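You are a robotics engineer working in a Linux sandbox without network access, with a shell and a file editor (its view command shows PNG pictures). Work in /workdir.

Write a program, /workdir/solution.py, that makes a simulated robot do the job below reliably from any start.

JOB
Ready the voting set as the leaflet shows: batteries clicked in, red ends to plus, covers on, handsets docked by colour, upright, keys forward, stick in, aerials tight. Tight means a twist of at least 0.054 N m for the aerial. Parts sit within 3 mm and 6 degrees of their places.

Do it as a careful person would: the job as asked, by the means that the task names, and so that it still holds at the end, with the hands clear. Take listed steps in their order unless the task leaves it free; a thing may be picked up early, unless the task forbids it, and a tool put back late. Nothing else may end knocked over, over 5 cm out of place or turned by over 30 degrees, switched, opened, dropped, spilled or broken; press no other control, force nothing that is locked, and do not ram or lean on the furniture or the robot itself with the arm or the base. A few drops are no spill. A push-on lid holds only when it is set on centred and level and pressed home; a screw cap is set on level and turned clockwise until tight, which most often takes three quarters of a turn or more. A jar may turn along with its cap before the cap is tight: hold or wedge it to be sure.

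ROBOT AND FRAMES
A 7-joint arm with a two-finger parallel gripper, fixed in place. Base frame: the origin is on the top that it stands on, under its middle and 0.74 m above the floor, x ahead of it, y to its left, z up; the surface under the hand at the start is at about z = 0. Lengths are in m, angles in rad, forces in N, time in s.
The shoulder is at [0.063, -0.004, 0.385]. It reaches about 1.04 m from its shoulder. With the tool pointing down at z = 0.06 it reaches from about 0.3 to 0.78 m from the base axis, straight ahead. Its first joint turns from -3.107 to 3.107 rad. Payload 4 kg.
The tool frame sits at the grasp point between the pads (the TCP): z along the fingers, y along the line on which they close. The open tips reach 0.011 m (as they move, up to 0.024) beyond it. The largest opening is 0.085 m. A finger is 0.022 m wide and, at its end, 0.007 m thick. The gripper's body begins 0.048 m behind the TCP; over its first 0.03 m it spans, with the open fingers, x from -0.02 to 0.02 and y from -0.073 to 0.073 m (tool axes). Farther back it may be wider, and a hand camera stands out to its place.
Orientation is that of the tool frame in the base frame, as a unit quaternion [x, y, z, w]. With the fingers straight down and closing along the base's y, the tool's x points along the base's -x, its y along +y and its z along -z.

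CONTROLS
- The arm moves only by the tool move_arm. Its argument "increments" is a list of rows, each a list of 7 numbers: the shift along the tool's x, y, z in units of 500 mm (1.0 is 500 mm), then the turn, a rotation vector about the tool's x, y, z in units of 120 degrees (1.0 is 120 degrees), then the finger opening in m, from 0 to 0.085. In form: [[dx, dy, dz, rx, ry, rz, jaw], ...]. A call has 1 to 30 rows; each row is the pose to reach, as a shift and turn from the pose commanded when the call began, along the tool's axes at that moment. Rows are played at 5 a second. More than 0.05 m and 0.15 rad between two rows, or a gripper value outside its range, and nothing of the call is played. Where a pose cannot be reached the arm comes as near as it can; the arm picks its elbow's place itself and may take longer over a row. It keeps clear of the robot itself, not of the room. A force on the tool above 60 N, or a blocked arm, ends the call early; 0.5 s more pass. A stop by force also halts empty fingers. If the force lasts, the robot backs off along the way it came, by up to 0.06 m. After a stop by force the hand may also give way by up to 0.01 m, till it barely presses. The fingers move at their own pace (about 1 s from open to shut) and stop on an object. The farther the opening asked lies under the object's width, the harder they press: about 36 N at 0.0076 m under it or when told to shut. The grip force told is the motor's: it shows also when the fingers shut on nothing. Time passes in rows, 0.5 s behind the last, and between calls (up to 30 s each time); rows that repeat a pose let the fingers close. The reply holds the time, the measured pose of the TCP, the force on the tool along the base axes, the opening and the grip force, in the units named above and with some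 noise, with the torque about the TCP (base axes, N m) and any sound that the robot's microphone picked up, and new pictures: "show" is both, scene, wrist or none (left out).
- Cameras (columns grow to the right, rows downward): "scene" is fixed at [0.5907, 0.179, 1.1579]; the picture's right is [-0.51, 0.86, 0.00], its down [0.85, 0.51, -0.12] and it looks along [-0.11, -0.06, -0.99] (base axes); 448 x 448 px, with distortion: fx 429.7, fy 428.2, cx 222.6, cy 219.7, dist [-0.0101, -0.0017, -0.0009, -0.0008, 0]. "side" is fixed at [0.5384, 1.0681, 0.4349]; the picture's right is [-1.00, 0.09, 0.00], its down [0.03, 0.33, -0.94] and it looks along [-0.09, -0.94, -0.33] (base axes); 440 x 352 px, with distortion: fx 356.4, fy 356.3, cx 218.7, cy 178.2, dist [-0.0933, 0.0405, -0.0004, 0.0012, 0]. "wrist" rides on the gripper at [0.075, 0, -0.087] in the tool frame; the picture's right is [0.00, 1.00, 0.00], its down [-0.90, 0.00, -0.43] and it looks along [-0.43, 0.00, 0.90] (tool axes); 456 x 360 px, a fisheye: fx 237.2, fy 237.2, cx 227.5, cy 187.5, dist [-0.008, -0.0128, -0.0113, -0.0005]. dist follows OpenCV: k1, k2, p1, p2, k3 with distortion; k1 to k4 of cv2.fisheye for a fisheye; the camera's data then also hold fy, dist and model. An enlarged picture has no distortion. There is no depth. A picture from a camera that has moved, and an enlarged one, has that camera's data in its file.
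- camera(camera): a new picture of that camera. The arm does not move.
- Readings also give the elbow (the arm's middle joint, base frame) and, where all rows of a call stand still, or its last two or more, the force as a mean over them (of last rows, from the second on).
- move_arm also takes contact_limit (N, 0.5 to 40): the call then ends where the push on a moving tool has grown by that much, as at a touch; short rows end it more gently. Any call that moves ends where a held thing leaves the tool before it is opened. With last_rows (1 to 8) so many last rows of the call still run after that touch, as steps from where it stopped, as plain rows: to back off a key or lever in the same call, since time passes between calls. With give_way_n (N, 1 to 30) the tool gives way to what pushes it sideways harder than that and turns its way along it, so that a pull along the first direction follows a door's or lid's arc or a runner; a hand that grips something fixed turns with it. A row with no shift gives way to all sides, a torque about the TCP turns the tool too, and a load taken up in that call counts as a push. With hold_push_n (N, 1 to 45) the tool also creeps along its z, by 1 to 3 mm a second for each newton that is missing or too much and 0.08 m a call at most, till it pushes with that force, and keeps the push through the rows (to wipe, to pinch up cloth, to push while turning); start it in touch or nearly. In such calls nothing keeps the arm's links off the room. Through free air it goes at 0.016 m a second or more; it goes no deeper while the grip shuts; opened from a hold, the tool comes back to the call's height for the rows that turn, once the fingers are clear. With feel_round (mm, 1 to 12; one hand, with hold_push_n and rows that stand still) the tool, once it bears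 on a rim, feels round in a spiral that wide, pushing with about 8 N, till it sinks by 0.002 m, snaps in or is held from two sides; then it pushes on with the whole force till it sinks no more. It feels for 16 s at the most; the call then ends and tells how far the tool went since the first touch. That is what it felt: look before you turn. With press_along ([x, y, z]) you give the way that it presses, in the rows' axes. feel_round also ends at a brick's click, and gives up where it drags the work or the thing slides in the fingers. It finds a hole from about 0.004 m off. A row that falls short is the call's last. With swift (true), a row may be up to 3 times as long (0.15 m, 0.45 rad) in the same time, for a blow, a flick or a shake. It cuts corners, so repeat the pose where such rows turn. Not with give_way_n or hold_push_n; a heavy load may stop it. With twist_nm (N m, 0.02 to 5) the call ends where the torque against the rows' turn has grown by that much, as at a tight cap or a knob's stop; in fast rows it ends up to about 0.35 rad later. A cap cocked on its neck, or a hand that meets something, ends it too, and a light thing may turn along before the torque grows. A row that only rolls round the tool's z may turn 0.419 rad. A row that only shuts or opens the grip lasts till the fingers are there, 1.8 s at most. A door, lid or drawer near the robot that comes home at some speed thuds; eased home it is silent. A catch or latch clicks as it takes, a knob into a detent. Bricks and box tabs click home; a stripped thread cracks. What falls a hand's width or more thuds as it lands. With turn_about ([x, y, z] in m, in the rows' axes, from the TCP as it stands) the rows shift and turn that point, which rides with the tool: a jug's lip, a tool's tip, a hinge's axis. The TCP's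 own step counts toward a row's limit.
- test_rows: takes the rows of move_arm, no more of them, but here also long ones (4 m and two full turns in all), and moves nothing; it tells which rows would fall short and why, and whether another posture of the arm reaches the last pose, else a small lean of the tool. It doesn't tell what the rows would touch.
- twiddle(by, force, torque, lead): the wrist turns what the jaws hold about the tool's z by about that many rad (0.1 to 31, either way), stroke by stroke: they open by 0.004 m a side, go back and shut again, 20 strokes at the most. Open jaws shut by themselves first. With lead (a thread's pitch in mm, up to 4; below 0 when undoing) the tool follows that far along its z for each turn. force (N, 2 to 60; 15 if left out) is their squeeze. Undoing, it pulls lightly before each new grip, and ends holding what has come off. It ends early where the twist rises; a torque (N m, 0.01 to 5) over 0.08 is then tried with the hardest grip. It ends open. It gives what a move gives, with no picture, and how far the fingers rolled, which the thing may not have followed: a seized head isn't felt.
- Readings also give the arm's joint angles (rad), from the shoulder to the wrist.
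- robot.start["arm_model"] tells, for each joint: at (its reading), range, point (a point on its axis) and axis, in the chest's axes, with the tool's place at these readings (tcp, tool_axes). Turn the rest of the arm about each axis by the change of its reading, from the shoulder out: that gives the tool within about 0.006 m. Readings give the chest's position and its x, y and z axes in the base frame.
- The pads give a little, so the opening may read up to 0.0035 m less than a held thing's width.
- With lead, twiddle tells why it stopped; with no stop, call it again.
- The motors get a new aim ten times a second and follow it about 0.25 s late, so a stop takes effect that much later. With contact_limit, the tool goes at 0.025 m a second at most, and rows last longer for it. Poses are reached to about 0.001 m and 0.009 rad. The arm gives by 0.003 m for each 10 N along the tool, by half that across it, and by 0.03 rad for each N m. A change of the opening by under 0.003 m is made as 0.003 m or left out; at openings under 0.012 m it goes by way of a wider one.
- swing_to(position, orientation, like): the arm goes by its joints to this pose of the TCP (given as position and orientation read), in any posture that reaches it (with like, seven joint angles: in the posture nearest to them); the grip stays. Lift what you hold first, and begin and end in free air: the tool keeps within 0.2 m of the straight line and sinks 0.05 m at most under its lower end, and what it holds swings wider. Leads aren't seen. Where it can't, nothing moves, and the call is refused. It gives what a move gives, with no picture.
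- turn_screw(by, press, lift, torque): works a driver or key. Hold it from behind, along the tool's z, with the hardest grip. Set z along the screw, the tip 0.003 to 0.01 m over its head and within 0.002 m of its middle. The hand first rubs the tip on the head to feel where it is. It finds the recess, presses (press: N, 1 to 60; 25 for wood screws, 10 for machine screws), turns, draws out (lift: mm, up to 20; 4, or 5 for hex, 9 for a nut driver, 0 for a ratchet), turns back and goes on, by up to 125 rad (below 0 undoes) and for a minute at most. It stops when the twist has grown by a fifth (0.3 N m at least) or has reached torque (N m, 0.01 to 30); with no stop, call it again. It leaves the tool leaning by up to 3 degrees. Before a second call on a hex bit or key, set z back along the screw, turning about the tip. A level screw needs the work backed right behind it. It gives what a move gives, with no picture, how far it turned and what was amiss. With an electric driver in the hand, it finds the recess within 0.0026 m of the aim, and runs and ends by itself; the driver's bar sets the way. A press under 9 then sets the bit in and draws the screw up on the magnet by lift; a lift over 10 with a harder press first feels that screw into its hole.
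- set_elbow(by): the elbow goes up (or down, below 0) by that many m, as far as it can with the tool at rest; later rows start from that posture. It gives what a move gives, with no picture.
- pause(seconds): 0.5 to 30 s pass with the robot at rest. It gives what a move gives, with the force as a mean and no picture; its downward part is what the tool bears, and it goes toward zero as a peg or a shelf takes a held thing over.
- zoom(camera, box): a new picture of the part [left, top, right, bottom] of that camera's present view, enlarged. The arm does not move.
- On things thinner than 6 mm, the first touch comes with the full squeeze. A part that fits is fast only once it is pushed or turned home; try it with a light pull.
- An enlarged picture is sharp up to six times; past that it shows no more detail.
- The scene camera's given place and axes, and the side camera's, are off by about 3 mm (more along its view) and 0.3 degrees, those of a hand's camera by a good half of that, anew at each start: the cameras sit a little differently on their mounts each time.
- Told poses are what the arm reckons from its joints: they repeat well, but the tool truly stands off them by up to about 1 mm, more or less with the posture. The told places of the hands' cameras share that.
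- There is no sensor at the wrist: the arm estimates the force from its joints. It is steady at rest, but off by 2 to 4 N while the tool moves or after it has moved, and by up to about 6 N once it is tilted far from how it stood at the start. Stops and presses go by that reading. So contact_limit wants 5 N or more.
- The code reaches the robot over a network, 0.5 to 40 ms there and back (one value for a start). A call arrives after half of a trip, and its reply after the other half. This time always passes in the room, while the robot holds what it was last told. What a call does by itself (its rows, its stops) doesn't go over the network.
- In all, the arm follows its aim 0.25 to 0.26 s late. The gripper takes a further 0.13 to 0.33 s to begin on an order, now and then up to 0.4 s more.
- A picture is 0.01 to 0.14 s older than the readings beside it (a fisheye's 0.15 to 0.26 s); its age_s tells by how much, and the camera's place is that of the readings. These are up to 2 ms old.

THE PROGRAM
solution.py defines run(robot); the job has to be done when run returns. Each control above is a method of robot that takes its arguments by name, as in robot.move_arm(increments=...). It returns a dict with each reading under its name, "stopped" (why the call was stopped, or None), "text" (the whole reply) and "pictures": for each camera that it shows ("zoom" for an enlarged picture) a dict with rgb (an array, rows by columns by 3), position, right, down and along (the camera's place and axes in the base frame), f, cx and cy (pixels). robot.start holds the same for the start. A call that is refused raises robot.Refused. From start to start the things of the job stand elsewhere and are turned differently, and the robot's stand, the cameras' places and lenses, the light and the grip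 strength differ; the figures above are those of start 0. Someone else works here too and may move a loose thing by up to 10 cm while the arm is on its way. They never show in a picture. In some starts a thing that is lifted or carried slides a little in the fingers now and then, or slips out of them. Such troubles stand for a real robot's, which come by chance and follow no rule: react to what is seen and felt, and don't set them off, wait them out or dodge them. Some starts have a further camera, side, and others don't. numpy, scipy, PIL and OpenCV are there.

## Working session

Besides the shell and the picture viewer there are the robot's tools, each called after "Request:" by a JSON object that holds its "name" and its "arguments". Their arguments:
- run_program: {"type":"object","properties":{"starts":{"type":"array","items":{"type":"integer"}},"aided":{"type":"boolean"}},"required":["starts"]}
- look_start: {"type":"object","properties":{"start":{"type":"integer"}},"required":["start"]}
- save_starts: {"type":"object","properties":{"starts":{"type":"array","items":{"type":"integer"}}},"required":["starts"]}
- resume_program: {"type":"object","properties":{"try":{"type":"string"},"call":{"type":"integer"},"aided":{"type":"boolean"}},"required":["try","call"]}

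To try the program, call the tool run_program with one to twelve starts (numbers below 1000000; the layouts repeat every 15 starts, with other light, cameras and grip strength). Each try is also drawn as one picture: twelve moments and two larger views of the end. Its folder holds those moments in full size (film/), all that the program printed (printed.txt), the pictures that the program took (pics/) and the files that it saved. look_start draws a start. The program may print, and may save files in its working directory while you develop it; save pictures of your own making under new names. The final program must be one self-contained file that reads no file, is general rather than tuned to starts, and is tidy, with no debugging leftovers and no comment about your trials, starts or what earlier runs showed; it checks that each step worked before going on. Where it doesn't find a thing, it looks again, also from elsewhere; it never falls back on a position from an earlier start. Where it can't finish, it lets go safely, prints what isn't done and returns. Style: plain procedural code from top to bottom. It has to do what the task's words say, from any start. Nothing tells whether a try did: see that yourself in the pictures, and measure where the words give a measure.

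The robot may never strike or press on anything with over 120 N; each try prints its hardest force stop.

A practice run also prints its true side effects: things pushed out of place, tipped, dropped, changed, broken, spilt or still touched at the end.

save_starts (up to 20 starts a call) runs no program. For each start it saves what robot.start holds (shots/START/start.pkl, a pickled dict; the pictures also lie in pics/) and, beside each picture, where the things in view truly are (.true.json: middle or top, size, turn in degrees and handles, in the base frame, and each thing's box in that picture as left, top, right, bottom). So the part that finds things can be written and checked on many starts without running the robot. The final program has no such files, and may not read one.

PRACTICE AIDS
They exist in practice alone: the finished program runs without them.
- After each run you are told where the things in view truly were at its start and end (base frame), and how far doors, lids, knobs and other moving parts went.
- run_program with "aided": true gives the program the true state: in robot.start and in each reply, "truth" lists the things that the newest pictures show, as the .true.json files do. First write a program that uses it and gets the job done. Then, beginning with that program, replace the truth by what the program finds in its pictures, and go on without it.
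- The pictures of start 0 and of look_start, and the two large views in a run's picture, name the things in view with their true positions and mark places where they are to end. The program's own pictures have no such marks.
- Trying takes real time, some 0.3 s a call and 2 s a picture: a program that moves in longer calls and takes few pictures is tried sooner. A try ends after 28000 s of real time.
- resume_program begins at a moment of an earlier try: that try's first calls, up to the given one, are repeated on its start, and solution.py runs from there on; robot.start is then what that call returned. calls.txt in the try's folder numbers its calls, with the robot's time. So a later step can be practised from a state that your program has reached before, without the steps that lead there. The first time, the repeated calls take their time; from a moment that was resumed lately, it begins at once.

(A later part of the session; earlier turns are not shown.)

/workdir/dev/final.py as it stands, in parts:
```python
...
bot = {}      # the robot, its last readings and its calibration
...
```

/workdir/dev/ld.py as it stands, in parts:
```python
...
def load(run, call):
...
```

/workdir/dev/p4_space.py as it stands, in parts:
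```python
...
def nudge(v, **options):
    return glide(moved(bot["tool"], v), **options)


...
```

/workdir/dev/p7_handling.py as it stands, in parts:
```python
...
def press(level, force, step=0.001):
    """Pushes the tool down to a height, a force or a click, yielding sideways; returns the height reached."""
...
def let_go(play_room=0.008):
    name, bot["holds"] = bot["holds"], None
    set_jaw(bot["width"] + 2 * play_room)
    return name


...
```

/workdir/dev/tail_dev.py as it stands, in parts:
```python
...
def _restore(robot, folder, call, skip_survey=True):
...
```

```bash
cd /workdir/dev && cat lg.sh rd.sh sm.sh dt.sh mm.py t_rect.py t_reg.py; ls ../runs | tail -8; grep -n "stick" ../runs/029_start2*/log.txt | head -60
```

```text
#!/bin/bash
# lg.sh RUN [from_call [to_call]] : compact log
d=$(ls -d /workdir/runs/$1*|head -1)
awk -v a=${2:-0} -v b=${3:-99999} '{c=substr($2,2)+0} ($2 !~ /^c/) || (c>=a && c<=b)' $d/log.txt | sed -e 's/-0\.0\b/0/g' -e 's/ 0\.0\b/ 0/g' -e 's/; the commanded pose.*measured o//' -e 's/^ *//' | cut -c1-${W:-150}
#!/bin/bash
# rd.sh RUN from to : readings
d=$(ls -d /workdir/runs/$1*|head -1)
awk -v a=$2 -v b=$3 '{c=substr($2,2)+0} (c>=a && c<=b)' $d/all.txt | cut -d"${D:-q}" -f1
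#!/bin/bash
# sm.sh RUN... : summary of steps and troubles
for r in "$@"; do d=$(ls -d /workdir/runs/$r*|head -1); echo "== $d"
grep -E -e "^ *[0-9.]+ c[0-9]+ +(move_aside|trouble|REFUSED|moved|Traceback|end|shift_dock)" -e '!! [a-z]' -e "Error" $d/log.txt | sed -e 's/-0\.0\b/0/g' -e 's/ 0\.0\b/ 0/g' -e 's/; the commanded pose.*measured o//' -e 's/^ *//' -e 's/  */ /g' -e 's/stopped in row [0-9]*: //' | cut -c1-${W:-130}; done
#!/bin/bash
for r in "$@"; do d=$(ls -d /workdir/runs/$r*|head -1); echo "== $d"
grep -E -e "^ *[0-9.]+ c[0-9]+ +(TEST|GAVE|fallen|move_aside|trouble|REFUSED|moved|Traceback|end|no grasp|press_home)" -e '!! [a-z]' -e "Error" $d/log.txt | grep -v "dropped for the test" | sed -e 's/-0\.0\b/0/g' -e 's/ 0\.0\b/ 0/g' -e 's/; the commanded pose.*measured o//' -e 's/^ *[0-9.]* //' -e 's/  */ /g' -e 's/stopped in row [0-9]*: //' -e 's/\.0\([],)]\)/\1/g' -e 's/\(\[[-0-9.]* [-0-9.]* [-0-9.]*\) [-0-9. ]*\] yaw/\1] yaw/' | cut -c1-${W:-140} | uniq -f1 | head -${N:-70}; done
import sys, cv2, os, glob, numpy as np
items = [a.split(':') for a in sys.argv[1:]]
items = [(r, i) for r, ids in items for i in ids.split(',')]
ims = [cv2.imread(glob.glob(f'/workdir/runs/{r}*')[0] + f'/f{int(i):03d}.jpg') for r, i in items]
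n=len(ims); cols = 1 if n==1 else 2 if n<=4 else 3 if n<=9 else 4
size = {1:900,2:560,3:420,4:330}[cols]
rows=(n+cols-1)//cols
out=np.zeros((rows*size,cols*size,3),np.uint8)
for k,(im,(r,i)) in enumerate(zip(ims,items)):
    s=size/max(im.shape[:2]); im=cv2.resize(im,None,fx=s,fy=s,interpolation=cv2.INTER_AREA if s<1 else cv2.INTER_CUBIC)[:size,:size]
    cv2.putText(im,r[-7:]+':'+str(i),(4,18),0,0.6,(0,255,255),2)
    out[k//cols*size:k//cols*size+im.shape[0],k%cols*size:k%cols*size+im.shape[1]]=im
if os.path.exists('a.png'): os.remove('a.png')
cv2.imwrite('a.png',out)
from ld import *
import re
def recs(run):
    lines = [l for l in open(glob.glob(f'/workdir/runs/{run}*')[0]+'/log.txt') if re.search(r'(locate|regard|calibrate) f\d', l)]
    for l, rec in zip(lines, fits(run)):
        v = np.array(l.split('at [')[1].split(']')[0].split(), float)
        yield re.search(r' f(\d+)', l).group(1), int(re.search(r' c(\d+)', l).group(1)), l, rec, F.pose(F.turn(v[3:]*F.DEG)[:3,:3], v[:3]/1000)
if __name__ == '__main__':
    ims = []
    for run, ids in (('028_start0', ('003',)), ('028_start3', ('003',))):
        for f, c, l, rec, T in recs(run):
            if f in ids:
                pic = repic(rec); pic['image'] = rec[0]['rgb'].astype(np.float32) * np.float32(rec[3])
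                print(f, F.apply(F.inverse(T), pic['pose'][:3,3]) * 1000)
                for z in (4, -6.5):
                    xs, ys = np.meshgrid(np.arange(-36, 40, 0.0625), np.arange(26, -26, -0.0625)[100:500])
                    im = F.sample(pic['image'], F.project(pic, F.apply(T, np.dstack([xs, ys, xs*0+z]) / 1000)))
                    im = np.clip(im, 0, 255).astype(np.uint8).copy()
                    for x in range(-35, 40, 5):
                        u = int((x+36)/0.0625); cv2.line(im, (u, 0), (u, 12), (255,255,255), 1); cv2.putText(im, str(x), (u-10, 26), 0, 0.4, (255,255,255))
                    for y in range(-5, 20, 5):
                        v = int((26-y)/0.0625)-100; cv2.line(im, (0, v), (12, v), (255,255,255), 1); cv2.putText(im, str(y), (14, v+4), 0, 0.4, (255,255,255))
                    ims.append(im)
    cv2.imwrite('a.png', np.vstack(ims[:3])[..., ::-1])
from t_rect import *
MM = 0.001
for run in sys.argv[1:]:
    for f, c, l, rec, T in recs(run):
        if 'regard' in l and ('battery' in l or 'aerial' in l or 'stick' in l):
            load(run, c); name = rec[1]; T0 = rec[2]; tool = rec[4]
            pic = repic(rec)
            res = []
            for slack in ((0.0002, 0.0003, 0.003, 0.004, 0.004, 0.004), (0.004, 0.0003, 0.002, 0.004, 0.12, 0.004)):
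                T1, share = F.fit(F.layers_of(pic, name), T0, slack, tool, F.close_reaches(pic, T0))
                d = F.inverse(tool) @ T1 @ F.inverse(T0) @ tool
                v = tool[:3, :3].T @ (T1[:3, 3] - T0[:3, 3]) * 1000
                res.append('%5.1f %5.1f %5.1f p%5.1f s%.2f' % (*v, F.rotvec(d)[1] / F.DEG, share))
            print(run[-6:], f, name[:7], l.split('share')[1][:5], '|', ' | '.join(res))
027_start8
027_start9
028_start0
028_start1
028_start3
029_start0
029_start2
029_start3
416: 1085.7 c937  take stick fn
417: 1092.4 c944   locate f072 stick d [0.9 -0.2 -0.7 -0.0 -0.0 -0.8] share 0.77 at [355.3 -162.3 34.3 -0.0 -0.0 26.3]
422: 1109.2 c955   regard f073 stick d [-0.3 -0.7 -0.4 1.5 0.0 0.0] share 0.92 at [502.0 92.2 120.3 1.6 0.6 28.6]
429: 1138.5 c972   trouble the stick does not go in
434: 1141.4 c975    regard f076 stick d [0.3 1.3 0.6 -0.7 -0.0 -0.1] share 0.86 at [469.9 190.8 83.0 -1.0 -0.3 30.1]
439: 1152.8 c987    -> stick
442: 1161.5 c995  take stick fn
443: 1168.7 c999   locate f078 stick d [-0.8 0.1 0.5 -0.0 0.0 -0.2] share 0.72 at [469.7 187.4 23.5 -0.0 0.0 29.7]
448: 1182.3 c1011  regard f079 stick d [-0.2 0.1 -0.7 -1.4 -0.0 0.0] share 0.69 at [503.6 91.5 122.1 -1.3 -0.7 28.3]
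456: 1211.0 c1034  trouble the stick does not go in
461: 1213.9 c1037   regard f082 stick d [-0.1 0.2 -0.4 -0.2 0.0 -0.0] share 0.80 at [430.3 170.1 81.3 -0.0 -0.4 30.3]
466: 1228.0 c1052   -> stick
469: 1236.0 c1060 take stick fn
470: 1241.8 c1063  moved stick [11.0 -0.6 0.0 0.0 -0.0 68.1]
471: 1241.8 c1064  trouble the stick does not show clearly
472: 1241.8 c1064  locate f084 stick d [1.9 -1.3 0.2 -0.0 0.0 -19.4] share 0.44 at [424.1 193.4 23.2 -0.0 -0.0 122.2]
474: 1247.5 c1071  fallen f085 stick [415.3 194.6 8.6 47.2 -100.3 -131.5] yaw -153 tilt 80 truth ([0.415, 0.195, 0.005], -150.0, 90) 0.8s
476: 1247.5 c1071  examine stick
477: 1265.2 c1079   fallen f087 stick [415.8 193.9 5.6 26.5 -105.5 -112.2] yaw -149 tilt 86 truth ([0.415, 0.195, 0.005], -150.0, 90) 1.2s
478: 1265.2 c1079 move_aside stick list
479: 1265.2 c1079  take stick fn
480: 1273.8 c1086   locate f088 stick d [0.5 0.3 0.5 -0.0 -0.2 -0.0] share 0.79 at [414.6 195.0 5.0 29.4 -110.5 -110.5]
486: 1289.5 c1097    regard f089 stick d [0.4 3.7 -1.0 -4.4 -0.0 0.1] share 0.40 at [413.7 189.8 81.1 -3.4 3.6 -90.1]
491: 1300.4 c1108    -> stick
492: 1302.1 c1109 take stick fn
493: 1308.6 c1114  moved stick [2.0 -16.4 0.0 -0.0 0.0 84.2]
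494: 1308.6 c1115  trouble the stick does not show clearly
495: 1308.6 c1115  locate f090 stick d [2.8 -0.7 0.0 -0.0 0.0 5.4] share 0.32 at [396.4 187.1 23.0 -0.0 0.0 -0.4]
497: 1314.3 c1122  fallen f091 stick [382.2 190.5 8.5 72.0 -52.9 -88.0] yaw -94 tilt 79 truth ([0.381, 0.19, 0.005], -90.0, 90) 0.8s
499: 1314.3 c1122  examine stick
500: 1332.4 c1130   fallen f093 stick [370.8 190.9 5.7 66.7 64.3 72.7] yaw 90 tilt 85 truth ([0.381, 0.19, 0.005], -90.0, 90) 1.3s
501: 1332.4 c1130 move_aside stick list
502: 1332.4 c1130  take stick fn
503: 1340.4 c1135   locate f094 stick d [-0.8 0.2 -0.3 0.0 -0.2 -0.0] share 0.79 at [370.6 190.1 5.0 69.4 69.1 69.1]
509: 1357.0 c1146    regard f095 stick d [-0.7 -5.4 0.0 -14.4 -0.1 0.0] share 0.35 at [409.3 185.3 83.2 -14.5 -0.1 0.3]
514: 1374.4 c1166    -> stick
515: 1375.9 c1167   trouble the stick was not held as it seemed
517: 1385.3 c1174  fallen f096 stick [1059.5 16.4 10.5 53.8 -68.3 10.7] yaw -40 tilt 87 truth ([0.41, 0.19, 0.023], 179.0, 180) 0.7s
519: 1385.3 c1174  examine stick
520: 1385.3 c1174   trouble the stick lies out of reach
522: 1388.9 c1180  fallen f098 stick [1059.7 16.7 10.3 53.4 -70.5 9.1] yaw -44 tilt 88 truth ([0.41, 0.19, 0.023], 179.0, 180) 0.8s
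524: 1388.9 c1180  examine stick
525: 1388.9 c1180   trouble the stick lies out of reach
527: 1392.6 c1186  fallen f100 stick [1059.1 16.0 10.5 53.3 -68.9 10.6] yaw -41 tilt 87 truth ([0.41, 0.19, 0.023], 179.0, 180) 0.9s
529: 1392.6 c1186  examine stick
530: 1392.6 c1186   trouble the stick lies out of reach
```

```bash
cd /workdir/dev && ./lg.sh 029_start2 937 1040; ./rd.sh 029_start2 955 973; python3 mm.py 029_start2:72,73,74,75
```

```text
1085.7 c937  take stick fn
1092.4 c944   locate f072 stick d [0.9 -0.2 -0.7 0 0 -0.8] share 0.77 at [355.3 -162.3 34.3 0 0 26.3]
1102.2 c952   -> {pitch=0.000 offset=0.000 width=0.019 opening=0.027 cost=1.118 total=1.175}
1102.2 c952  line_up fn dock
1102.2 c952   low way len 0.47 top 0.223 0.2s q [0.19, 0.68, -0.01, 1.82, 0, 0.64, 1.86]
1108.2 c953   followed miss 0.0031 q [0.21, 0.69, 0.02, 1.82, -0.03, 0.63, 1.89]
1109.2 c955   regard f073 stick d [-0.3 -0.7 -0.4 1.5 0 0] share 0.92 at [502.0 92.2 120.3 1.6 0.6 28.6]
1109.2 c957   locate f074 dock d [0.1 -0.3 -0.1 0 0 0] share 0.98 at [487.7 37.6 21.5 0 0 28.4]
1109.2 c957   -> [503.9 91.8 63.0 0 0 28.4]
1114.2 c962  locate f075 dock d [0.0 -0.4 -0.1 0 0 0] share 0.97 at [488.0 37.3 21.4 0 0 28.4]
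1114.2 c962  feel_in [504.1 91.5 62.9 0 0 28.4] 0.0035 2.5000
1117.1 c965   press 0.0886 3.5000
1120.7 c970    -> 0.0906
1138.5 c972   trouble the stick does not go in
1138.5 c972  set_down [470.0 190.0 23.0 0 0 30.0]
1138.5 c972   line_up fn
1138.5 c972    low way len 0.10 top 0.119 0.2s q [0.46, 0.76, 0.02, 1.84, 0.02, 0.53, 1.63]
1140.4 c973    followed miss 0.0007 q [0.46, 0.76, 0.02, 1.84, 0.04, 0.53, 1.61]
1141.4 c975    regard f076 stick d [0.3 1.3 0.6 -0.7 0 -0.1] share 0.86 at [469.9 190.8 83.0 -1.0 -0.3 30.1]
1141.4 c976    -> [470.0 190.0 23.0 0 0 30.0]
1148.8 c982   press 0.0321 3
1151.7 c986    -> 0.0478
1151.7 c986   let_go
1152.8 c987    -> stick
1154.3 c988  survey
1161.5 c995   overview f077
1161.5 c995  take stick fn
1168.7 c999   locate f078 stick d [-0.8 0.1 0.5 0 0 -0.2] share 0.72 at [469.7 187.4 23.5 0 0 29.7]
1179.4 c1008  -> {pitch=0.000 offset=0.000 width=0.019 opening=0.035 cost=0.004 total=0.022}
1179.4 c1008 line_up fn dock
1179.4 c1008  low way len 0.11 top 0.148 0.2s q [0.2, 0.69, 0, 1.82, 0.01, 0.63, -1.28]
1181.3 c1009  followed miss 0.0004 q [0.22, 0.68, 0.02, 1.83, -0.01, 0.62, -1.27]
1182.3 c1011  regard f079 stick d [-0.2 0.1 -0.7 -1.4 0 0] share 0.69 at [503.6 91.5 122.1 -1.3 -0.7 28.3]
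1182.3 c1013  locate f080 dock d [-0.3 0.6 0.5 0 0 0] share 1.00 at [487.4 37.7 21.9 0 0 28.4]
1182.3 c1013  -> [503.6 91.9 63.4 0 0 28.4]
1190.3 c1021 locate f081 dock d [0 0.4 0.4 0 0 0] share 1.00 at [487.2 38.0 22.3 0 0 28.4]
1190.3 c1021 feel_in [503.3 92.2 63.8 0 0 28.4] 0.0035 2.5000
1196.0 c1027  press 0.0896 3.5000
1198.8 c1031   -> 0.0931
1208.3 c1032  !! stopped in row 5: it sank and bears again, or is held from two sides [] z 91.2 F [-0.2, -0.9, 1.8] w 0.0187
1211.0 c1034  trouble the stick does not go in
1211.0 c1034 set_down [430.0 170.0 23.0 0 0 30.0]
1211.0 c1034  line_up fn
1211.0 c1034   low way len 0.11 top 0.122 0.2s q [0.4, 0.71, -0.02, 1.99, -0.01, 0.44, -1.45]
1212.9 c1035   followed miss 0.0013 q [0.42, 0.71, 0.02, 2.0, -0.08, 0.43, -1.38]
1213.9 c1037   regard f082 stick d [-0.1 0.2 -0.4 -0.2 0 0] share 0.80 at [430.3 170.1 81.3 0 -0.4 30.3]
1213.9 c1038   -> [430.0 170.0 23.0 0 0 30.0]
1110.2 c958 [503.7 92.8 147.5 91.7 153.4 -1.4] F [-0.9, 0.3, -0.1] M [-0.1, -0.07, -0.05] w 0.0187 29.0 
1112.3 c959 [503.6 92.9 110.1 92.5 153.1 -0.7] F [-0.3, -0.8, 0.9] M [0.18, -0.06, 0.21] w 0.0187 29.1 
1113.2 c960 [503.8 92.9 109.2 91.8 153.5 -0.7] F [0.0, 0.3, 1.1] M [0.02, 0.01, 0.18] w 0.0187 29.3 
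1114.2 c961 [503.8 92.9 109.3 91.8 153.5 -0.7] F [0.0, 0.4, 1.0] M [0.01, 0.01, 0.18] w 0.0187 29.2 
1115.0 c963 [503.8 92.9 109.3 91.8 153.5 -0.7] F [0.1, 0.4, 1.1] M [0.0, 0.03, 0.18] w 0.0187 28.8 
1116.2 c964 [504.0 92.3 96.0 91.7 153.4 -1.4] F [-0.5, 0.0, 0.7] M [0.02, -0.06, 0.17] w 0.0187 28.8 
1117.1 c965 [503.8 92.2 94.2 92.0 153.9 -0.5] F [0.2, -0.3, 0.6] M [0.08, 0.01, 0.07] w 0.0187 28.1 
1117.8 c966 [503.5 92.5 93.0 92.0 153.9 -0.7] F [-1.0, -0.8, 0.7] M [0.15, -0.16, 0.1] w 0.0187 28.8 
1118.5 c967 [503.5 92.8 92.3 92.0 153.9 -0.5] F [-0.8, -0.1, 0.1] M [0.12, -0.04, 0.02] w 0.0187 29.0 
1119.2 c968 [504.0 92.9 91.8 92.1 154.0 -0.7] F [-1.5, 1.4, 1.8] M [0.09, 0.03, 0.04] w 0.0187 28.7 
1120.0 c969 [503.9 92.5 91.6 92.0 153.9 -0.4] F [-0.2, 2.4, 2.4] M [0.13, -0.01, 0.02] w 0.0187 29.3 
1120.7 c970 [503.6 92.9 90.6 92.2 153.9 -0.5] F [-0.9, 1.7, 4.4] M [0.07, 0.0, 0.04] w 0.0187 29.3 
1137.4 c971 [504.5 94.6 90.3 93.0 152.7 -3.9] F [-2.3, 0.5, 4.7] M [0.12, 0.01, -0.06] w 0.0187 29.2 
1138.5 c972 [504.6 94.5 118.8 91.4 153.6 -3.9] F [-0.8, -0.2, -1.4] M [0.05, -0.02, -0.18] w 0.0187 29.0 
1140.4 c973 [470.0 190.8 108.1 89.5 154.5 -1.3] F [0.2, -0.8, 0.0] M [0.09, 0.08, 0.03] w 0.0187 28.7 
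```

View /workdir/dev/a.png

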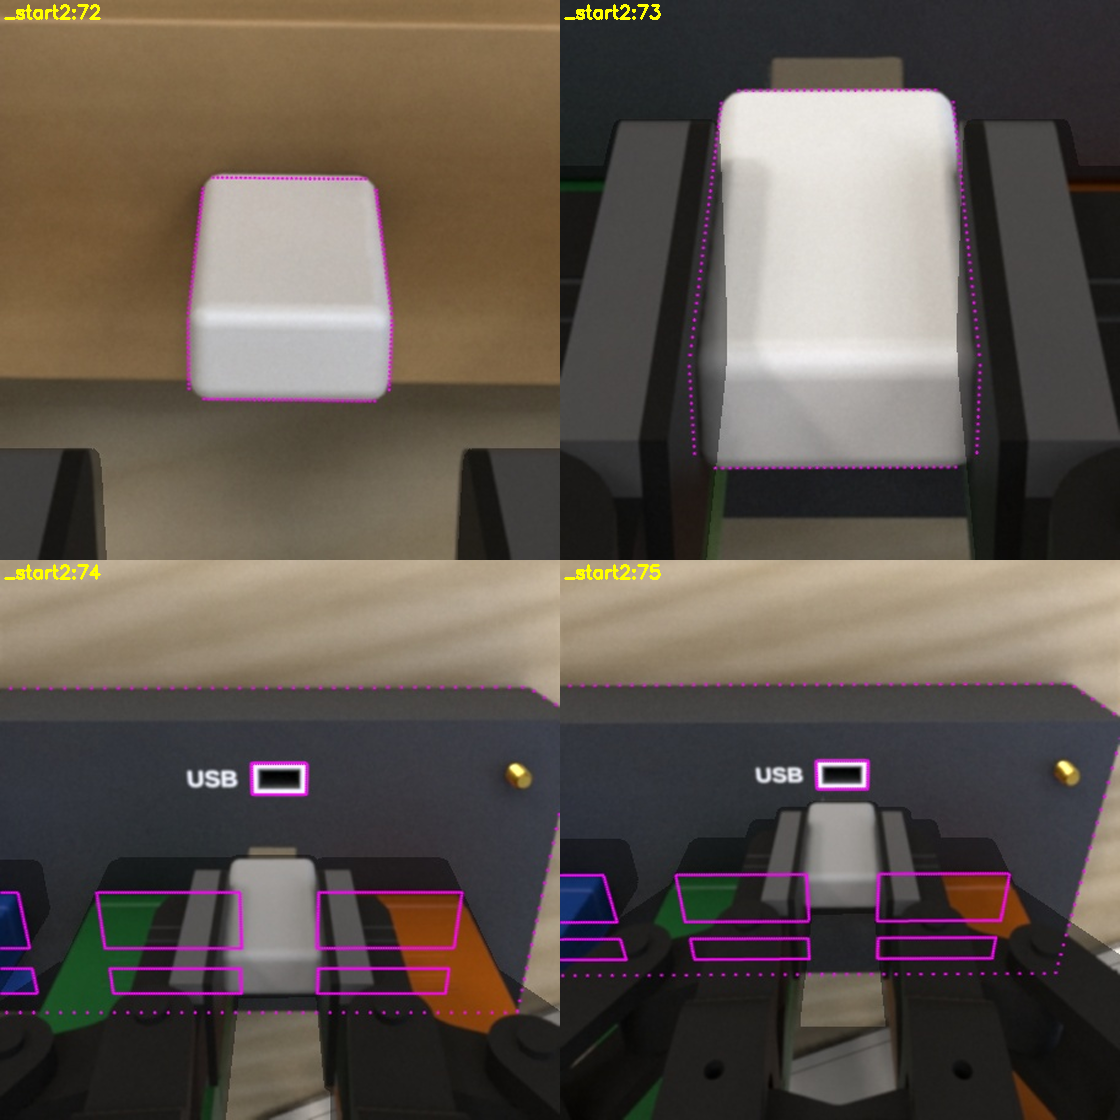

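```bash
cd /workdir/dev && grep -n "stick" ../runs/028_start1*/log.txt | cut -c1-170; c=$(grep "feel_in.*0.0035 2.5" ../runs/028_start1*/log.txt | head -1 | awk '{print substr($2,2)}'); ./lg.sh 028_start1 $c $((c+22)); ./rd.sh 028_start1 $c $((c+20)); echo; ./rd.sh 029_start2 1021 1034; ls ../runs/028_start1*/ | head -30
```

```text
409: 1214.8 c991 take stick fn
410: 1224.3 c999  locate f087 stick d [5.7 1.4 -0.4 -0.0 0.0 -0.2] share 0.76 at [222.5 -260.8 34.6 0.0 0.0 -128.2]
411: 1224.3 c999 move_aside stick list
412: 1224.3 c999  take stick fn
413: 1231.1 c1003  locate f088 stick d [-0.4 -0.9 -0.2 -0.0 0.0 0.1] share 0.58 at [222.1 -260.0 34.3 0.0 0.0 -128.1]
417: 1244.7 c1015   regard f089 stick d [-0.0 -0.4 -0.6 -0.0 -0.9 -0.0] share 0.69 at [269.9 -369.7 82.3 -1.3 0.0 -149.9]
422: 1256.3 c1027   -> stick
423: 1257.9 c1028take stick fn
424: 1265.2 c1033 locate f090 stick d [0.4 -0.5 -0.0 0.0 -0.0 0.4] share 0.78 at [270.0 -370.0 23.0 -0.0 -0.0 -149.5]
427: 1279.7 c1045 regard f091 stick d [0.6 -0.1 -2.0 1.5 -0.0 -0.0] share 0.90 at [399.2 -116.4 122.3 1.0 -1.8 -134.6]
438: 1305.0 c1076 -> stickbash: 1053feel_in: value too great for base (error token is "1053feel_in")
```

```bash
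cd /workdir && python3 - <<'E'
import json,glob
for n in list(range(15)):
    f=glob.glob(f'shots/{n}/pics/*scene.true.json')
    d=json.load(open(f[0]))
    d=d if isinstance(d,list) else d.get('things',d)
    o={t['name']:t for t in d}
    print(n,[(k,o[k].get('yaw')) for k in o if 'stick' in k or 'dock' in k or 'holder' in k or 'stand' in k])
print([t for t in d if 'stick' in t['name']])
E
```

```text
0 [('voting dock', -134.0), ('receiver stick', -127.0)]
1 [('voting dock', -134.0), ('receiver stick', -128.0)]
2 [('voting dock', 28.0), ('receiver stick', -154.0)]
3 [('voting dock', 35.0), ('receiver stick', -124.0)]
4 [('voting dock', 134.0), ('receiver stick', -45.0)]
5 [('voting dock', -52.0), ('receiver stick', -41.0)]
6 [('voting dock', -134.0), ('receiver stick', -128.0)]
7 [('voting dock', -151.0), ('receiver stick', -119.0)]
8 [('voting dock', -136.0), ('receiver stick', -155.0)]
9 [('voting dock', -118.0), ('receiver stick', -165.0)]
10 [('voting dock', -116.0), ('receiver stick', -129.0)]
11 [('voting dock', -144.0), ('receiver stick', -103.0)]
12 [('voting dock', -135.0), ('receiver stick', -152.0)]
13 [('voting dock', -150.0), ('receiver stick', -165.0)]
14 [('voting dock', -134.0), ('receiver stick', -169.0)]
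[{'name': 'receiver stick', 'centre': [0.242, -0.26, 0.035], 'size': [0.019, 0.01, 0.046], 'yaw': -169.0, 'tilt': 0, 'foot_top_z': [0.012, 0.058], 'box': [370, 138, 382, 149]}]
```

```bash
cd /workdir/dev && python3 mm.py 028_start1:87,88,89,90,91 029_start2:78,79,88,89
```

```text
(no output)
```

View /workdir/dev/a.png

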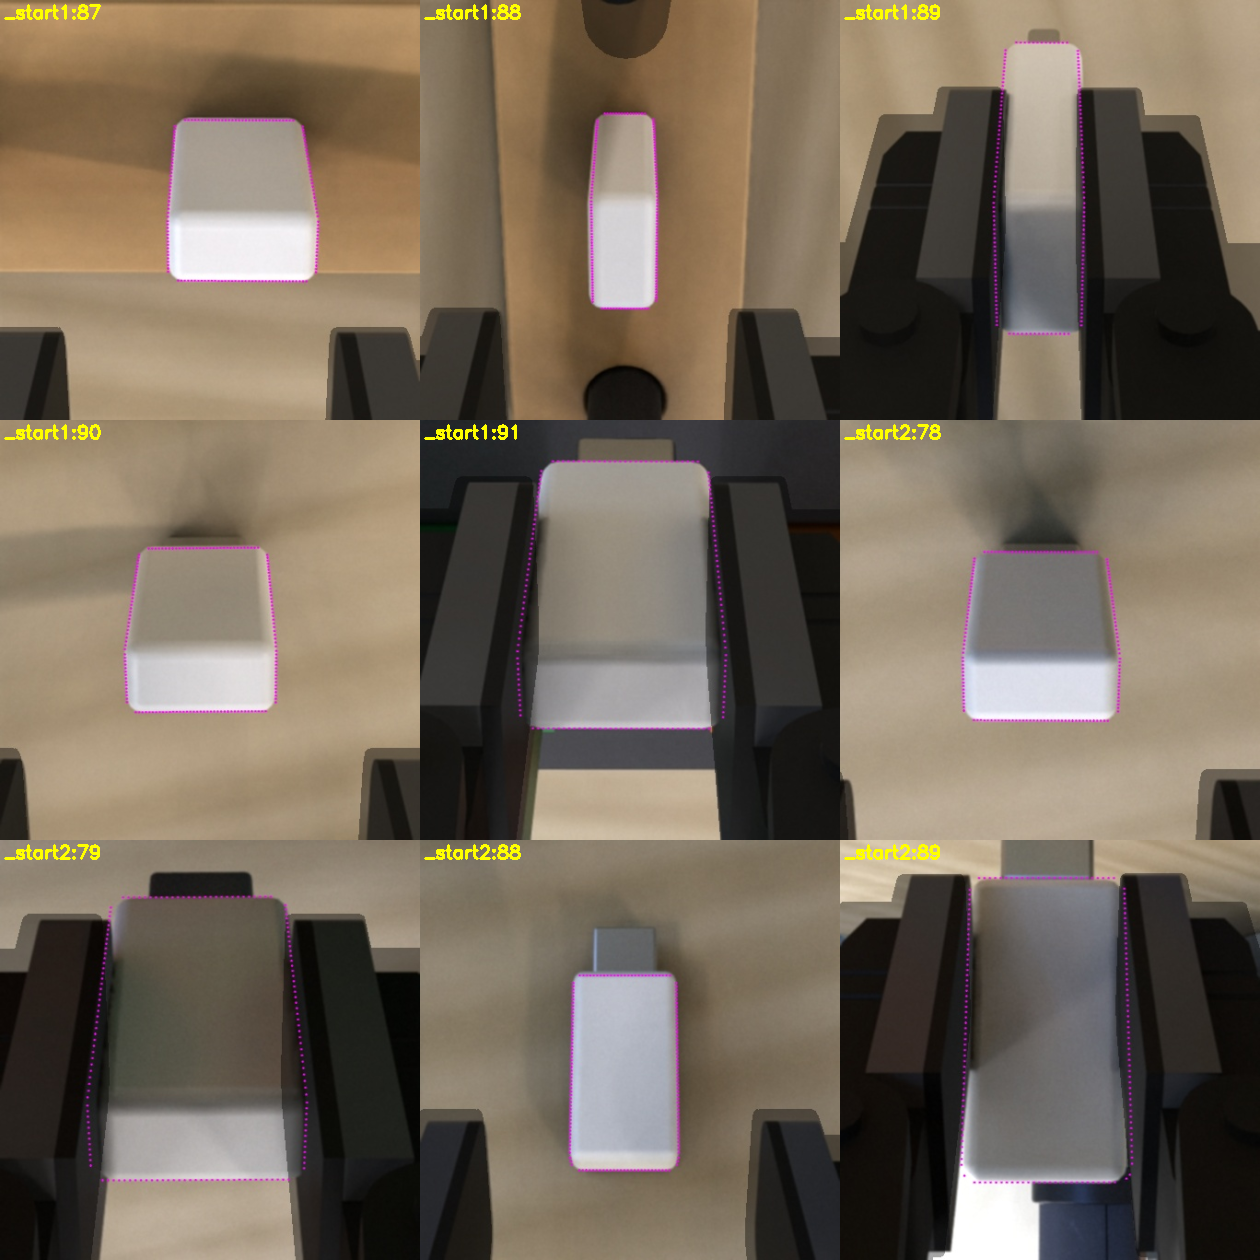

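```bash
cd /workdir/dev && sed -i 's/c{_state\[.calls.\]:<4d} " + /c{_state['"'"'calls'"'"']:<5d} " + /' tail_dev.py && grep -n "_log.write" tail_dev.py; grep -A14 "feel_in.*0.0035 2.5" ../runs/028_start1*/log.txt | cut -c1-150;  ./rd.sh 028_start1 1053 1076; echo; ./rd.sh 029_start2 1021 1034; cat x.py; cat build.sh
```

```text
10:    _log.write(f"{_state['clock']:7.1f} c{_state['calls']:<5d} " + " " * _state["depth"] + " ".join(str(x) for x in a) + "\n")
 1285.8 c1053feel_in [398.9 -115.8 63.3 -0.0 0.0 -134.2] 0.0035 2.5000
 1291.7 c1059 press 0.0901 3.5000
 1297.6 c1067  -> 0.0901
 1297.6 c1067press 0.0821 20 0.0020
 1302.0 c1073 !!  ['heard: snap'] z 82.8 F [0.7, 0.6, 14.6] w 0.0189
 1303.4 c1075 -> 0.0828
 1303.4 c1075let_go 0.0050
 1305.0 c1076 -> stick
 1306.3 c1077take aerial 1 fn
 1309.7 c1081 locate f094 aerial 1 d [5.4 0.8 0.1 0.3 -0.1 -0.4] share 0.68 at [253.1 -220.8 49.6 0.1 -0.4 -128.4]
 1320.9 c1090 -> {pitch=0.000 offset=0.000 width=0.011 opening=0.027 cost=0.314 total=0.381}
 1320.9 c1090line_up fn dock
 1326.4 c1095 regard f095 aerial 1 d [0.4 0.2 -0.0 -0.2 0.1 0.0] share 0.60 at [509.9 -4.8 155.1 0.0 0.3 -89.1]
 1326.4 c1097 locate f096 dock d [0.1 0.9 -0.0 0.0 -0.0 -0.1] share 0.85 at [398.7 -60.0 21.8 -0.0 0.0 -134.3]
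 1326.4 c1097 -> [510.5 -5.6 95.3 0.0 0.0 -89.3]
1286.7 c1054 [399.8 -116.3 111.0 -165.9 68.0 1.3] F [-0.7, -0.4, -1.1] M [-0.05, -0.05, -0.1] w 0.0189 34.8 
1288.0 c1055 [399.9 -116.2 96.8 -166.8 67.3 1.4] F [0.4, -0.3, -0.7] M [-0.02, 0.11, 0.05] w 0.0189 34.4 
1288.9 c1056 [399.8 -116.1 95.7 -166.8 67.5 1.4] F [0.7, -0.9, -0.3] M [0.08, 0.12, -0.07] w 0.0189 34.4 
1289.8 c1057 [400.0 -116.2 95.7 -166.1 66.9 1.1] F [0.8, -0.9, -0.2] M [0.13, 0.19, -0.09] w 0.0189 34.6 
1290.8 c1058 [400.2 -116.1 95.7 -166.5 67.1 1.3] F [1.0, -0.7, -1.3] M [0.03, 0.12, -0.11] w 0.0189 34.8 
1291.7 c1059 [399.9 -116.2 95.7 166.8 -67.3 -2.2] F [0.2, -1.8, -0.8] M [0.13, 0.13, -0.13] w 0.0189 34.6 
1292.4 c1060 [399.9 -116.3 94.7 166.9 -67.3 -2.2] F [0.7, -1.1, -0.4] M [0.01, 0.24, -0.18] w 0.0189 34.3 
1293.2 c1061 [399.9 -116.3 93.7 166.9 -67.3 -2.2] F [0.0, -1.0, -0.6] M [-0.01, 0.13, -0.01] w 0.0189 35.0 
1293.9 c1062 [399.9 -116.3 93.9 166.9 -67.3 -2.2] F [0.0, -1.0, -0.6] M [-0.02, 0.13, -0.01] w 0.0189 34.8 
1294.6 c1063 [399.6 -116.2 92.7 166.9 -67.3 -2.2] F [0.5, -0.4, -0.6] M [-0.09, 0.18, -0.01] w 0.0189 34.6 
1295.4 c1064 [400.6 -116.6 92.2 166.9 -67.3 -2.0] F [2.7, -0.8, 0.0] M [-0.09, 0.32, -0.19] w 0.0189 34.2 
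1296.1 c1065 [400.8 -116.5 91.0 166.7 -67.3 -2.2] F [1.6, -1.4, 2.4] M [-0.28, 0.2, -0.16] w 0.0189 34.6 
1296.8 c1066 [400.8 -116.5 91.0 166.7 -67.3 -2.2] F [1.7, -1.3, 2.2] M [-0.28, 0.2, -0.16] w 0.0189 34.7 
1297.6 c1067 [400.8 -116.5 90.1 166.8 -67.3 -2.2] F [1.7, -0.1, 5.1] M [-0.25, 0.32, -0.06] w 0.0189 34.6 
1298.3 c1068 [400.7 -116.4 88.8 166.7 -67.3 -2.2] F [0.2, -1.3, 6.5] M [-0.35, 0.29, -0.1] w 0.0189 34.1 
1299.0 c1069 [400.6 -116.5 88.3 166.8 -67.3 -2.2] F [0.1, 0.0, 9.2] M [-0.13, 0.21, -0.18] w 0.0189 34.4 
1299.8 c1070 [401.0 -116.4 87.8 166.7 -67.3 -2.0] F [-0.3, -2.0, 13.0] M [-0.22, 0.29, -0.14] w 0.0189 35.0 
1300.5 c1071 [401.0 -116.4 87.3 166.7 -67.5 -2.0] F [-0.9, -2.3, 16.3] M [-0.05, 0.38, -0.18] w 0.0189 34.5 
1301.2 c1072 [400.6 -116.6 85.3 167.0 -67.1 -1.8] F [2.2, 0.1, 10.6] M [-0.05, 0.36, -0.1] w 0.0189 34.3 
1302.0 c1073 [400.2 -116.5 82.8 -166.9 67.1 1.6] F [0.7, 0.6, 14.6] M [-0.08, 0.11, 0.04] w 0.0189 34.7 
1302.7 c1074 [400.2 -116.5 82.8 -166.8 67.0 1.6] F [0.0, 0.7, 17.1] M [-0.07, 0.08, 0.04] w 0.0189 34.5 
1303.4 c1075 [400.2 -116.4 82.8 -166.8 67.2 1.4] F [1.0, -1.0, 7.4] M [-0.15, 0.02, 0.04] w 0.0189 34.0 
1305.0 c1076 [400.1 -116.4 82.7 166.9 -67.3 -1.3] F [0.9, 0.1, 0.0] M [-0.13, 0.12, -0.02] w 0.0289 0.1 

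1191.2 c1022 [504.4 91.9 109.3 -154.7 91.8 1.8] F [1.5, -0.2, -0.5] M [0.04, 0.37, 0.01] w 0.0187 30.8 
1192.3 c1023 [502.9 92.2 96.8 -154.0 92.0 1.1] F [-0.5, 0.3, 1.1] M [0.07, 0.13, 0.11] w 0.0187 30.6 
1193.2 c1024 [505.1 91.3 94.7 -154.0 92.0 2.5] F [-1.5, -0.7, 1.7] M [0.18, -0.08, 0.1] w 0.0187 30.1 
1194.1 c1025 [503.2 92.7 95.6 -153.9 92.0 1.3] F [0.0, -1.3, -0.7] M [0.29, 0.04, 0.04] w 0.0187 31.1 
1195.0 c1026 [503.9 91.2 95.5 -153.9 92.0 1.3] F [0.3, -0.5, -0.4] M [0.15, 0.18, 0.01] w 0.0187 30.7 
1196.0 c1027 [503.3 92.6 95.5 -153.9 92.0 1.3] F [1.0, -0.8, 0.3] M [0.24, 0.2, 0.05] w 0.0187 30.6 
1196.7 c1028 [503.3 92.7 94.4 -153.9 92.0 1.3] F [0.0, -0.5, 0.7] M [0.19, 0.07, 0.16] w 0.0187 30.6 
1197.4 c1029 [503.3 92.8 93.3 -153.9 92.0 1.3] F [0.1, -1.2, 1.3] M [0.24, 0.1, 0.17] w 0.0187 30.9 
1198.1 c1030 [503.6 92.8 93.1 -153.9 92.0 1.3] F [-0.3, -0.3, 3.5] M [0.11, 0.0, 0.16] w 0.0187 30.2 
1198.8 c1031 [503.7 92.8 93.1 -153.9 92.0 1.3] F [-1.0, -0.5, 6.3] M [0.09, 0.05, 0.16] w 0.0187 30.1 
1208.3 c1032 [504.9 91.5 91.2 154.4 -92.5 -1.3] F [-0.2, -0.9, 1.8] M [0.2, -0.09, 0.03] w 0.0187 29.9 
1209.8 c1033 [504.9 91.5 91.2 154.3 -92.4 -1.3] F [-0.7, -1.2, 1.7] M [0.21, -0.06, 0.02] w 0.0187 30.7 
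1211.0 c1034 [504.7 91.7 121.6 154.3 -92.4 -1.3] F [0.5, -0.6, -2.0] M [0.2, 0.11, -0.09] w 0.0187 30.1 

def _recover(after):
    for _ in range(4):
        try:
            free_hand(); survey(); put_right(); after()
            return True
        except (RuntimeError, bot["robot"].Refused) as why:
            pass
    log("GAVE UP")


def _drop_test(name, support, dice, height=None, tilt=0, spread=0.6):
    log("TEST", name, "on", support)
    def planner():
        options = open_grasps(name, grasps(name), obstacles(family(name)))
        return options[0] if options else None
    try:
        if take(name, planner) is None:
            log("no grasp"); return
        S = world[support]["pose"] if support else shift(*free_spots(name)[0])
        p = apply(S, dice.uniform(-spread, spread, 3) * HALF[world[support]["kind"]] * (1, 1, 0)) if support else S[:3, 3].copy()
        p[2] = (extent(support)[1] if support else 0) + (height or dice.uniform(0.03, 0.07)) + (bot["tool"][2, 3] - extent(name)[0])
        for yaw in dice.permutation(24) * 15 * DEG:
            goal = hand_down(p, yaw, tilt * DEG)
            (q,), (cost,) = passable([[goal, goal]], load_balls(), obstacles(family(name)))
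            if cost < 1.5:
                travel(goal, q)
                break
        let_go(0.012); play([LEVEL] * 3)
        lost(name, "dropped for the test")
    except (RuntimeError, bot["robot"].Refused):
        pass

    def after():
        need(name)
        if world[name]["pose"][2, 2] < 0.9 and not world[name]["home"]:
            move_aside(name, [LEVEL])
    _recover(after)


def work():
    survey(); get_ready()
    dice = np.random.default_rng(int(bot["at"][0] * 1000) % 1000)
    near = lambda kind: sorted(names(kind), key=lambda n: abs(np.linalg.norm(world[n]["pose"][:2, 3]) - 0.5) if world[n]["pose"] is not None and not world[n]["home"] else 9)
    h = near("handset")[0]
    c = h.replace("handset", "cover")
    _drop_test(near("battery")[0], h, dice, spread=0.3)
    _drop_test(c, h, dice, spread=0.3)
    _drop_test(near("battery")[0], "rack", dice)
    _drop_test(near("cover")[0], "dock", dice, spread=1.0)
    _drop_test(near("battery")[0], "dock", dice, spread=0.9)
    _drop_test(near("cover")[0], None, dice, height=0.1, tilt=50)
    _drop_test(near("handset")[0], None, dice, height=0.06, tilt=45)
    _drop_test(near("handset")[0], "dock", dice, spread=1.0)
    return []
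#!/bin/bash
cd /workdir/dev
cat p1_geometry.py p2_arm.py p3_vision.py p4_space.py p5_plans.py p6_looking.py p6b_fallen.py p7_handling.py p8_job.py > final.py
if [ "$1" = final ]; then cp final.py ../solution.py; else (cat final.py; echo; echo "_EXTRA = '${EXTRA}'.split()"; cat tail_dev.py $1) > ../solution.py; fi
python3 -m py_compile ../solution.py && wc -l final.py; python3 -m pyflakes final.py 2>/dev/null
```

```bash
cd /workdir/dev && cp x.py drops_x.py && cat > x.py <<'E'

def _resume(robot):
    _restore(robot, "029_start2", 970)
    press(bot["tool"][2, 3] - 0.010, 30, 0.002)
    let_go(0.005)
    nudge(0.05 * Z, stride=0.015)
E
./build.sh x.py
```

```text
2275 final.py
```

Request:
{"name": "resume_program", "arguments": {"try": "029_start2", "call": 970, "aided": true}}

```text
start 2: the program ran to its end; ended at 1129 s after 10 calls; force stops 0; side effects: none; picture: runs/030_start2/film.png
truly, at the start (base frame, m): voting dock middle [0.488, 0.038, 0.027], turned 28.0 degrees; blue voting handset middle [0.361, 0.137, 0.012], turned -139.0 degrees; green voting handset middle [0.216, 0.164, 0.012], turned -106.0 degrees; orange voting handset middle [0.472, 0.241, 0.012], turned -141.0 degrees; battery middle [0.465, 0.362, 0.007], turned -128.0 degrees; battery middle [0.874, 0.329, 0.007], turned -164.0 degrees; blue battery cover middle [0.65, 0.304, 0.006], turned 24.0 degrees; battery middle [0.601, 0.499, 0.007], turned -92.0 degrees; battery middle [0.665, 0.144, 0.007], turned -131.0 degrees; green battery cover middle [0.599, 0.212, 0.006], turned -66.0 degrees; battery middle [0.345, 0.359, 0.007], turned 101.0 degrees; battery middle [0.29, 0.256, 0.007], turned 75.0 degrees; orange battery cover middle [0.788, 0.218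, 0.006], turned -139.0 degrees; aerial middle [0.4, -0.14, 0.05], turned -154.0 degrees; aerial middle [0.311, -0.184, 0.05], turned -154.0 degrees; receiver stick middle [0.356, -0.162, 0.035], turned -154.0 degrees
truly, at the end (base frame, m): voting dock middle [0.488, 0.038, 0.027], turned 28.0 degrees; blue voting handset middle [0.425, -0.015, 0.083], turned 99.0 degrees; green voting handset middle [0.495, 0.024, 0.083], turned 119.0 degrees; orange voting handset middle [0.566, 0.062, 0.083], turned 118.0 degrees; battery middle [0.574, 0.066, 0.086], turned -152.0 degrees; battery middle [0.417, -0.018, 0.086], turned 28.0 degrees; blue battery cover middle [0.423, -0.009, 0.086], turned 12.0 degrees; battery middle [0.433, -0.01, 0.086], turned 28.0 degrees; battery middle [0.503, 0.029, 0.086], turned -160.0 degrees; green battery cover middle [0.492, 0.029, 0.086], turned 121.0 degrees; battery middle [0.558, 0.058, 0.086], turned 29.0 degrees; battery middle [0.487, 0.02, 0.086], turned 31.0 degrees; orange battery cover middle [0.563, 0.067, 0.086], turned 118.0 degrees; aerial middle [0.4, -0.14, 0.05], turned -154.0 degrees; aerial middle [0.311, -0.184, 0.05], turned -154.0 degrees; receiver stick middle [0.504, 0.093, 0.058], turned -152.0 degrees
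```

```bash
cd /workdir/dev && ./lg.sh 030_start2; ./rd.sh 030_start2 0 9999; for r in 029_start0 029_start3; do grep -n -E "stick" ../runs/$r*/log.txt | head -14 | cut -c1-170; done
```

```text
1120.7 c970   press 0.0809 30 0.0020
1125.0 c976    !!  ['heard: snap'] z 82.5 F [-1.2, 0.9, 12.6] w 0.0187
1126.5 c978    -> 0.0825
1126.5 c978   let_go 0.0050
1128.0 c979    -> stick
1129.3 c980   end
1120.7 c970 [503.7 92.7 90.9 92.1 154.0 -0.5] F [-0.9, 1.7, 4.4] M [0.07, 0.0, 0.04] w 0.0187 29.2 
1121.5 c971 [503.9 92.9 90.3 92.1 154.0 -0.5] F [-1.7, 1.4, 8.0] M [0.06, 0.02, 0.04] w 0.0187 28.8 
1122.2 c972 [503.9 93.0 88.4 92.1 154.0 -0.5] F [-1.1, 1.2, 9.5] M [0.11, 0.13, 0.09] w 0.0187 28.8 
1122.9 c973 [504.0 93.1 88.0 92.1 154.0 -0.7] F [-2.1, 0.2, 12.6] M [0.21, 0.13, 0.11] w 0.0187 28.8 
1123.6 c974 [504.4 93.0 87.2 92.1 154.0 -0.7] F [-3.2, -0.3, 16.4] M [0.25, 0.13, 0.12] w 0.0187 28.7 
1124.3 c975 [504.2 92.9 86.8 92.0 153.8 -0.5] F [-2.4, 0.0, 17.7] M [0.25, 0.09, 0.14] w 0.0187 28.7 
1125.0 c976 [504.3 92.8 82.5 92.0 153.8 -0.4] F [-1.2, 0.9, 12.6] M [0.11, -0.01, 0.22] w 0.0187 29.6 
1125.8 c977 [504.2 92.9 82.5 92.0 153.8 -0.5] F [-2.9, 0.5, 16.7] M [0.26, -0.03, 0.22] w 0.0187 29.5 
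1126.5 c978 [504.3 92.9 82.5 92.0 153.8 -0.7] F [-2.1, 0.4, 9.0] M [0.29, -0.08, 0.21] w 0.0187 29.0 
1128.0 c979 [504.2 92.8 82.3 92.1 153.8 -0.7] F [-0.3, -0.3, 1.9] M [0.07, -0.01, 0.18] w 0.0288 0.1 
1129.3 c980 [504.5 93.1 130.3 92.0 153.8 -1.3] F [0.2, 0.5, -1.7] M [-0.12, 0.01, -0.11] w 0.0288 0.0 
316:  884.2 c747  trouble the orange handset sticks in its slot
418: 1147.3 c971  take stick fn
419: 1158.1 c978   locate f075 stick d [1.8 2.4 0.3 0.0 0.0 0.2] share 0.81 at [202.1 -201.9 35.3 0.0 0.0 -126.3]
420: 1158.1 c978  move_aside stick list
421: 1158.1 c978   take stick fn
422: 1163.2 c982    locate f076 stick d [0.7 -1.0 0.0 0.0 0.0 -0.1] share 0.56 at [200.9 -201.9 35.3 0.0 0.0 -126.4]
428: 1178.8 c994     regard f077 stick d [0.4 0.5 -0.2 0.1 -17.5 -0.0] share 0.85 at [270.0 -350.6 82.5 -13.5 -14.0 -89.2]
431: 1181.7 c998     regard f078 stick d [0.7 -0.3 0.0 0.0 -1.8 -0.0] share 0.68 at [270.2 -350.4 83.7 -1.6 -1.2 -89.9]
436: 1190.9 c1007    -> stick
437: 1192.4 c1008 take stick fn
438: 1201.0 c1014  moved stick [20.4 11.7 -0.0 -0.0 -0.0 61.7]
439: 1201.0 c1015  trouble the stick does not show clearly
440: 1201.0 c1015  locate f079 stick d [5.0 2.1 -0.0 0.0 -0.0 -0.3] share 0.08 at [287.2 -371.4 23.0 0.0 -0.0 -28.6]
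442: 1206.0 c1021  fallen f080 stick [889.3 -234.7 18.8 46.7 -9.5 45.4] yaw 39 tilt 46 truth ([0.269, -0.377, 0.01], -96.0, 90) 0.7s
427: 1163.7 c995  take stick fn
428: 1171.2 c1002  locate f080 stick d [0.9 -2.8 0.3 -0.0 0.0 -0.1] share 0.81 at [211.3 -228.0 35.3 -0.0 0.0 56.4]
433: 1190.3 c1015  regard f081 stick d [-0.6 -0.2 -0.2 10.7 0.0 0.1] share 0.57 at [470.3 28.1 123.2 4.4 -13.6 -144.7]
441: 1217.5 c1035  trouble the stick does not go in
446: 1220.6 c1038   regard f084 stick d [-0.0 1.3 -0.3 -12.1 -0.1 -0.0] share 0.87 at [429.9 148.5 82.8 -0.0 -18.9 178.9]
451: 1232.3 c1050   -> stick
454: 1237.8 c1057 take stick fn
455: 1243.5 c1060  moved stick [9.5 -13.6 -0.0 0.0 -0.0 34.7]
456: 1243.5 c1061  trouble the stick does not show clearly
457: 1243.5 c1061  locate f086 stick d [2.8 0.3 -0.0 0.0 -0.0 -2.2] share 0.24 at [431.8 171.3 23.0 -0.0 -0.0 -176.4]
459: 1248.4 c1067  fallen f087 stick [760.6 -168.4 10.4 43.6 94.7 141.4] yaw 159 tilt 73 truth ([0.429, 0.176, 0.005], 0.0, 90) 0.9s
461: 1248.4 c1067  examine stick
462: 1248.4 c1067   trouble the stick lies out of reach
464: 1252.2 c1073  fallen f089 stick [757.5 -170.4 10.3 46.5 92.7 138.7] yaw 156 tilt 73 truth ([0.429, 0.176, 0.005], 0.0, 90) 0.8s
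```

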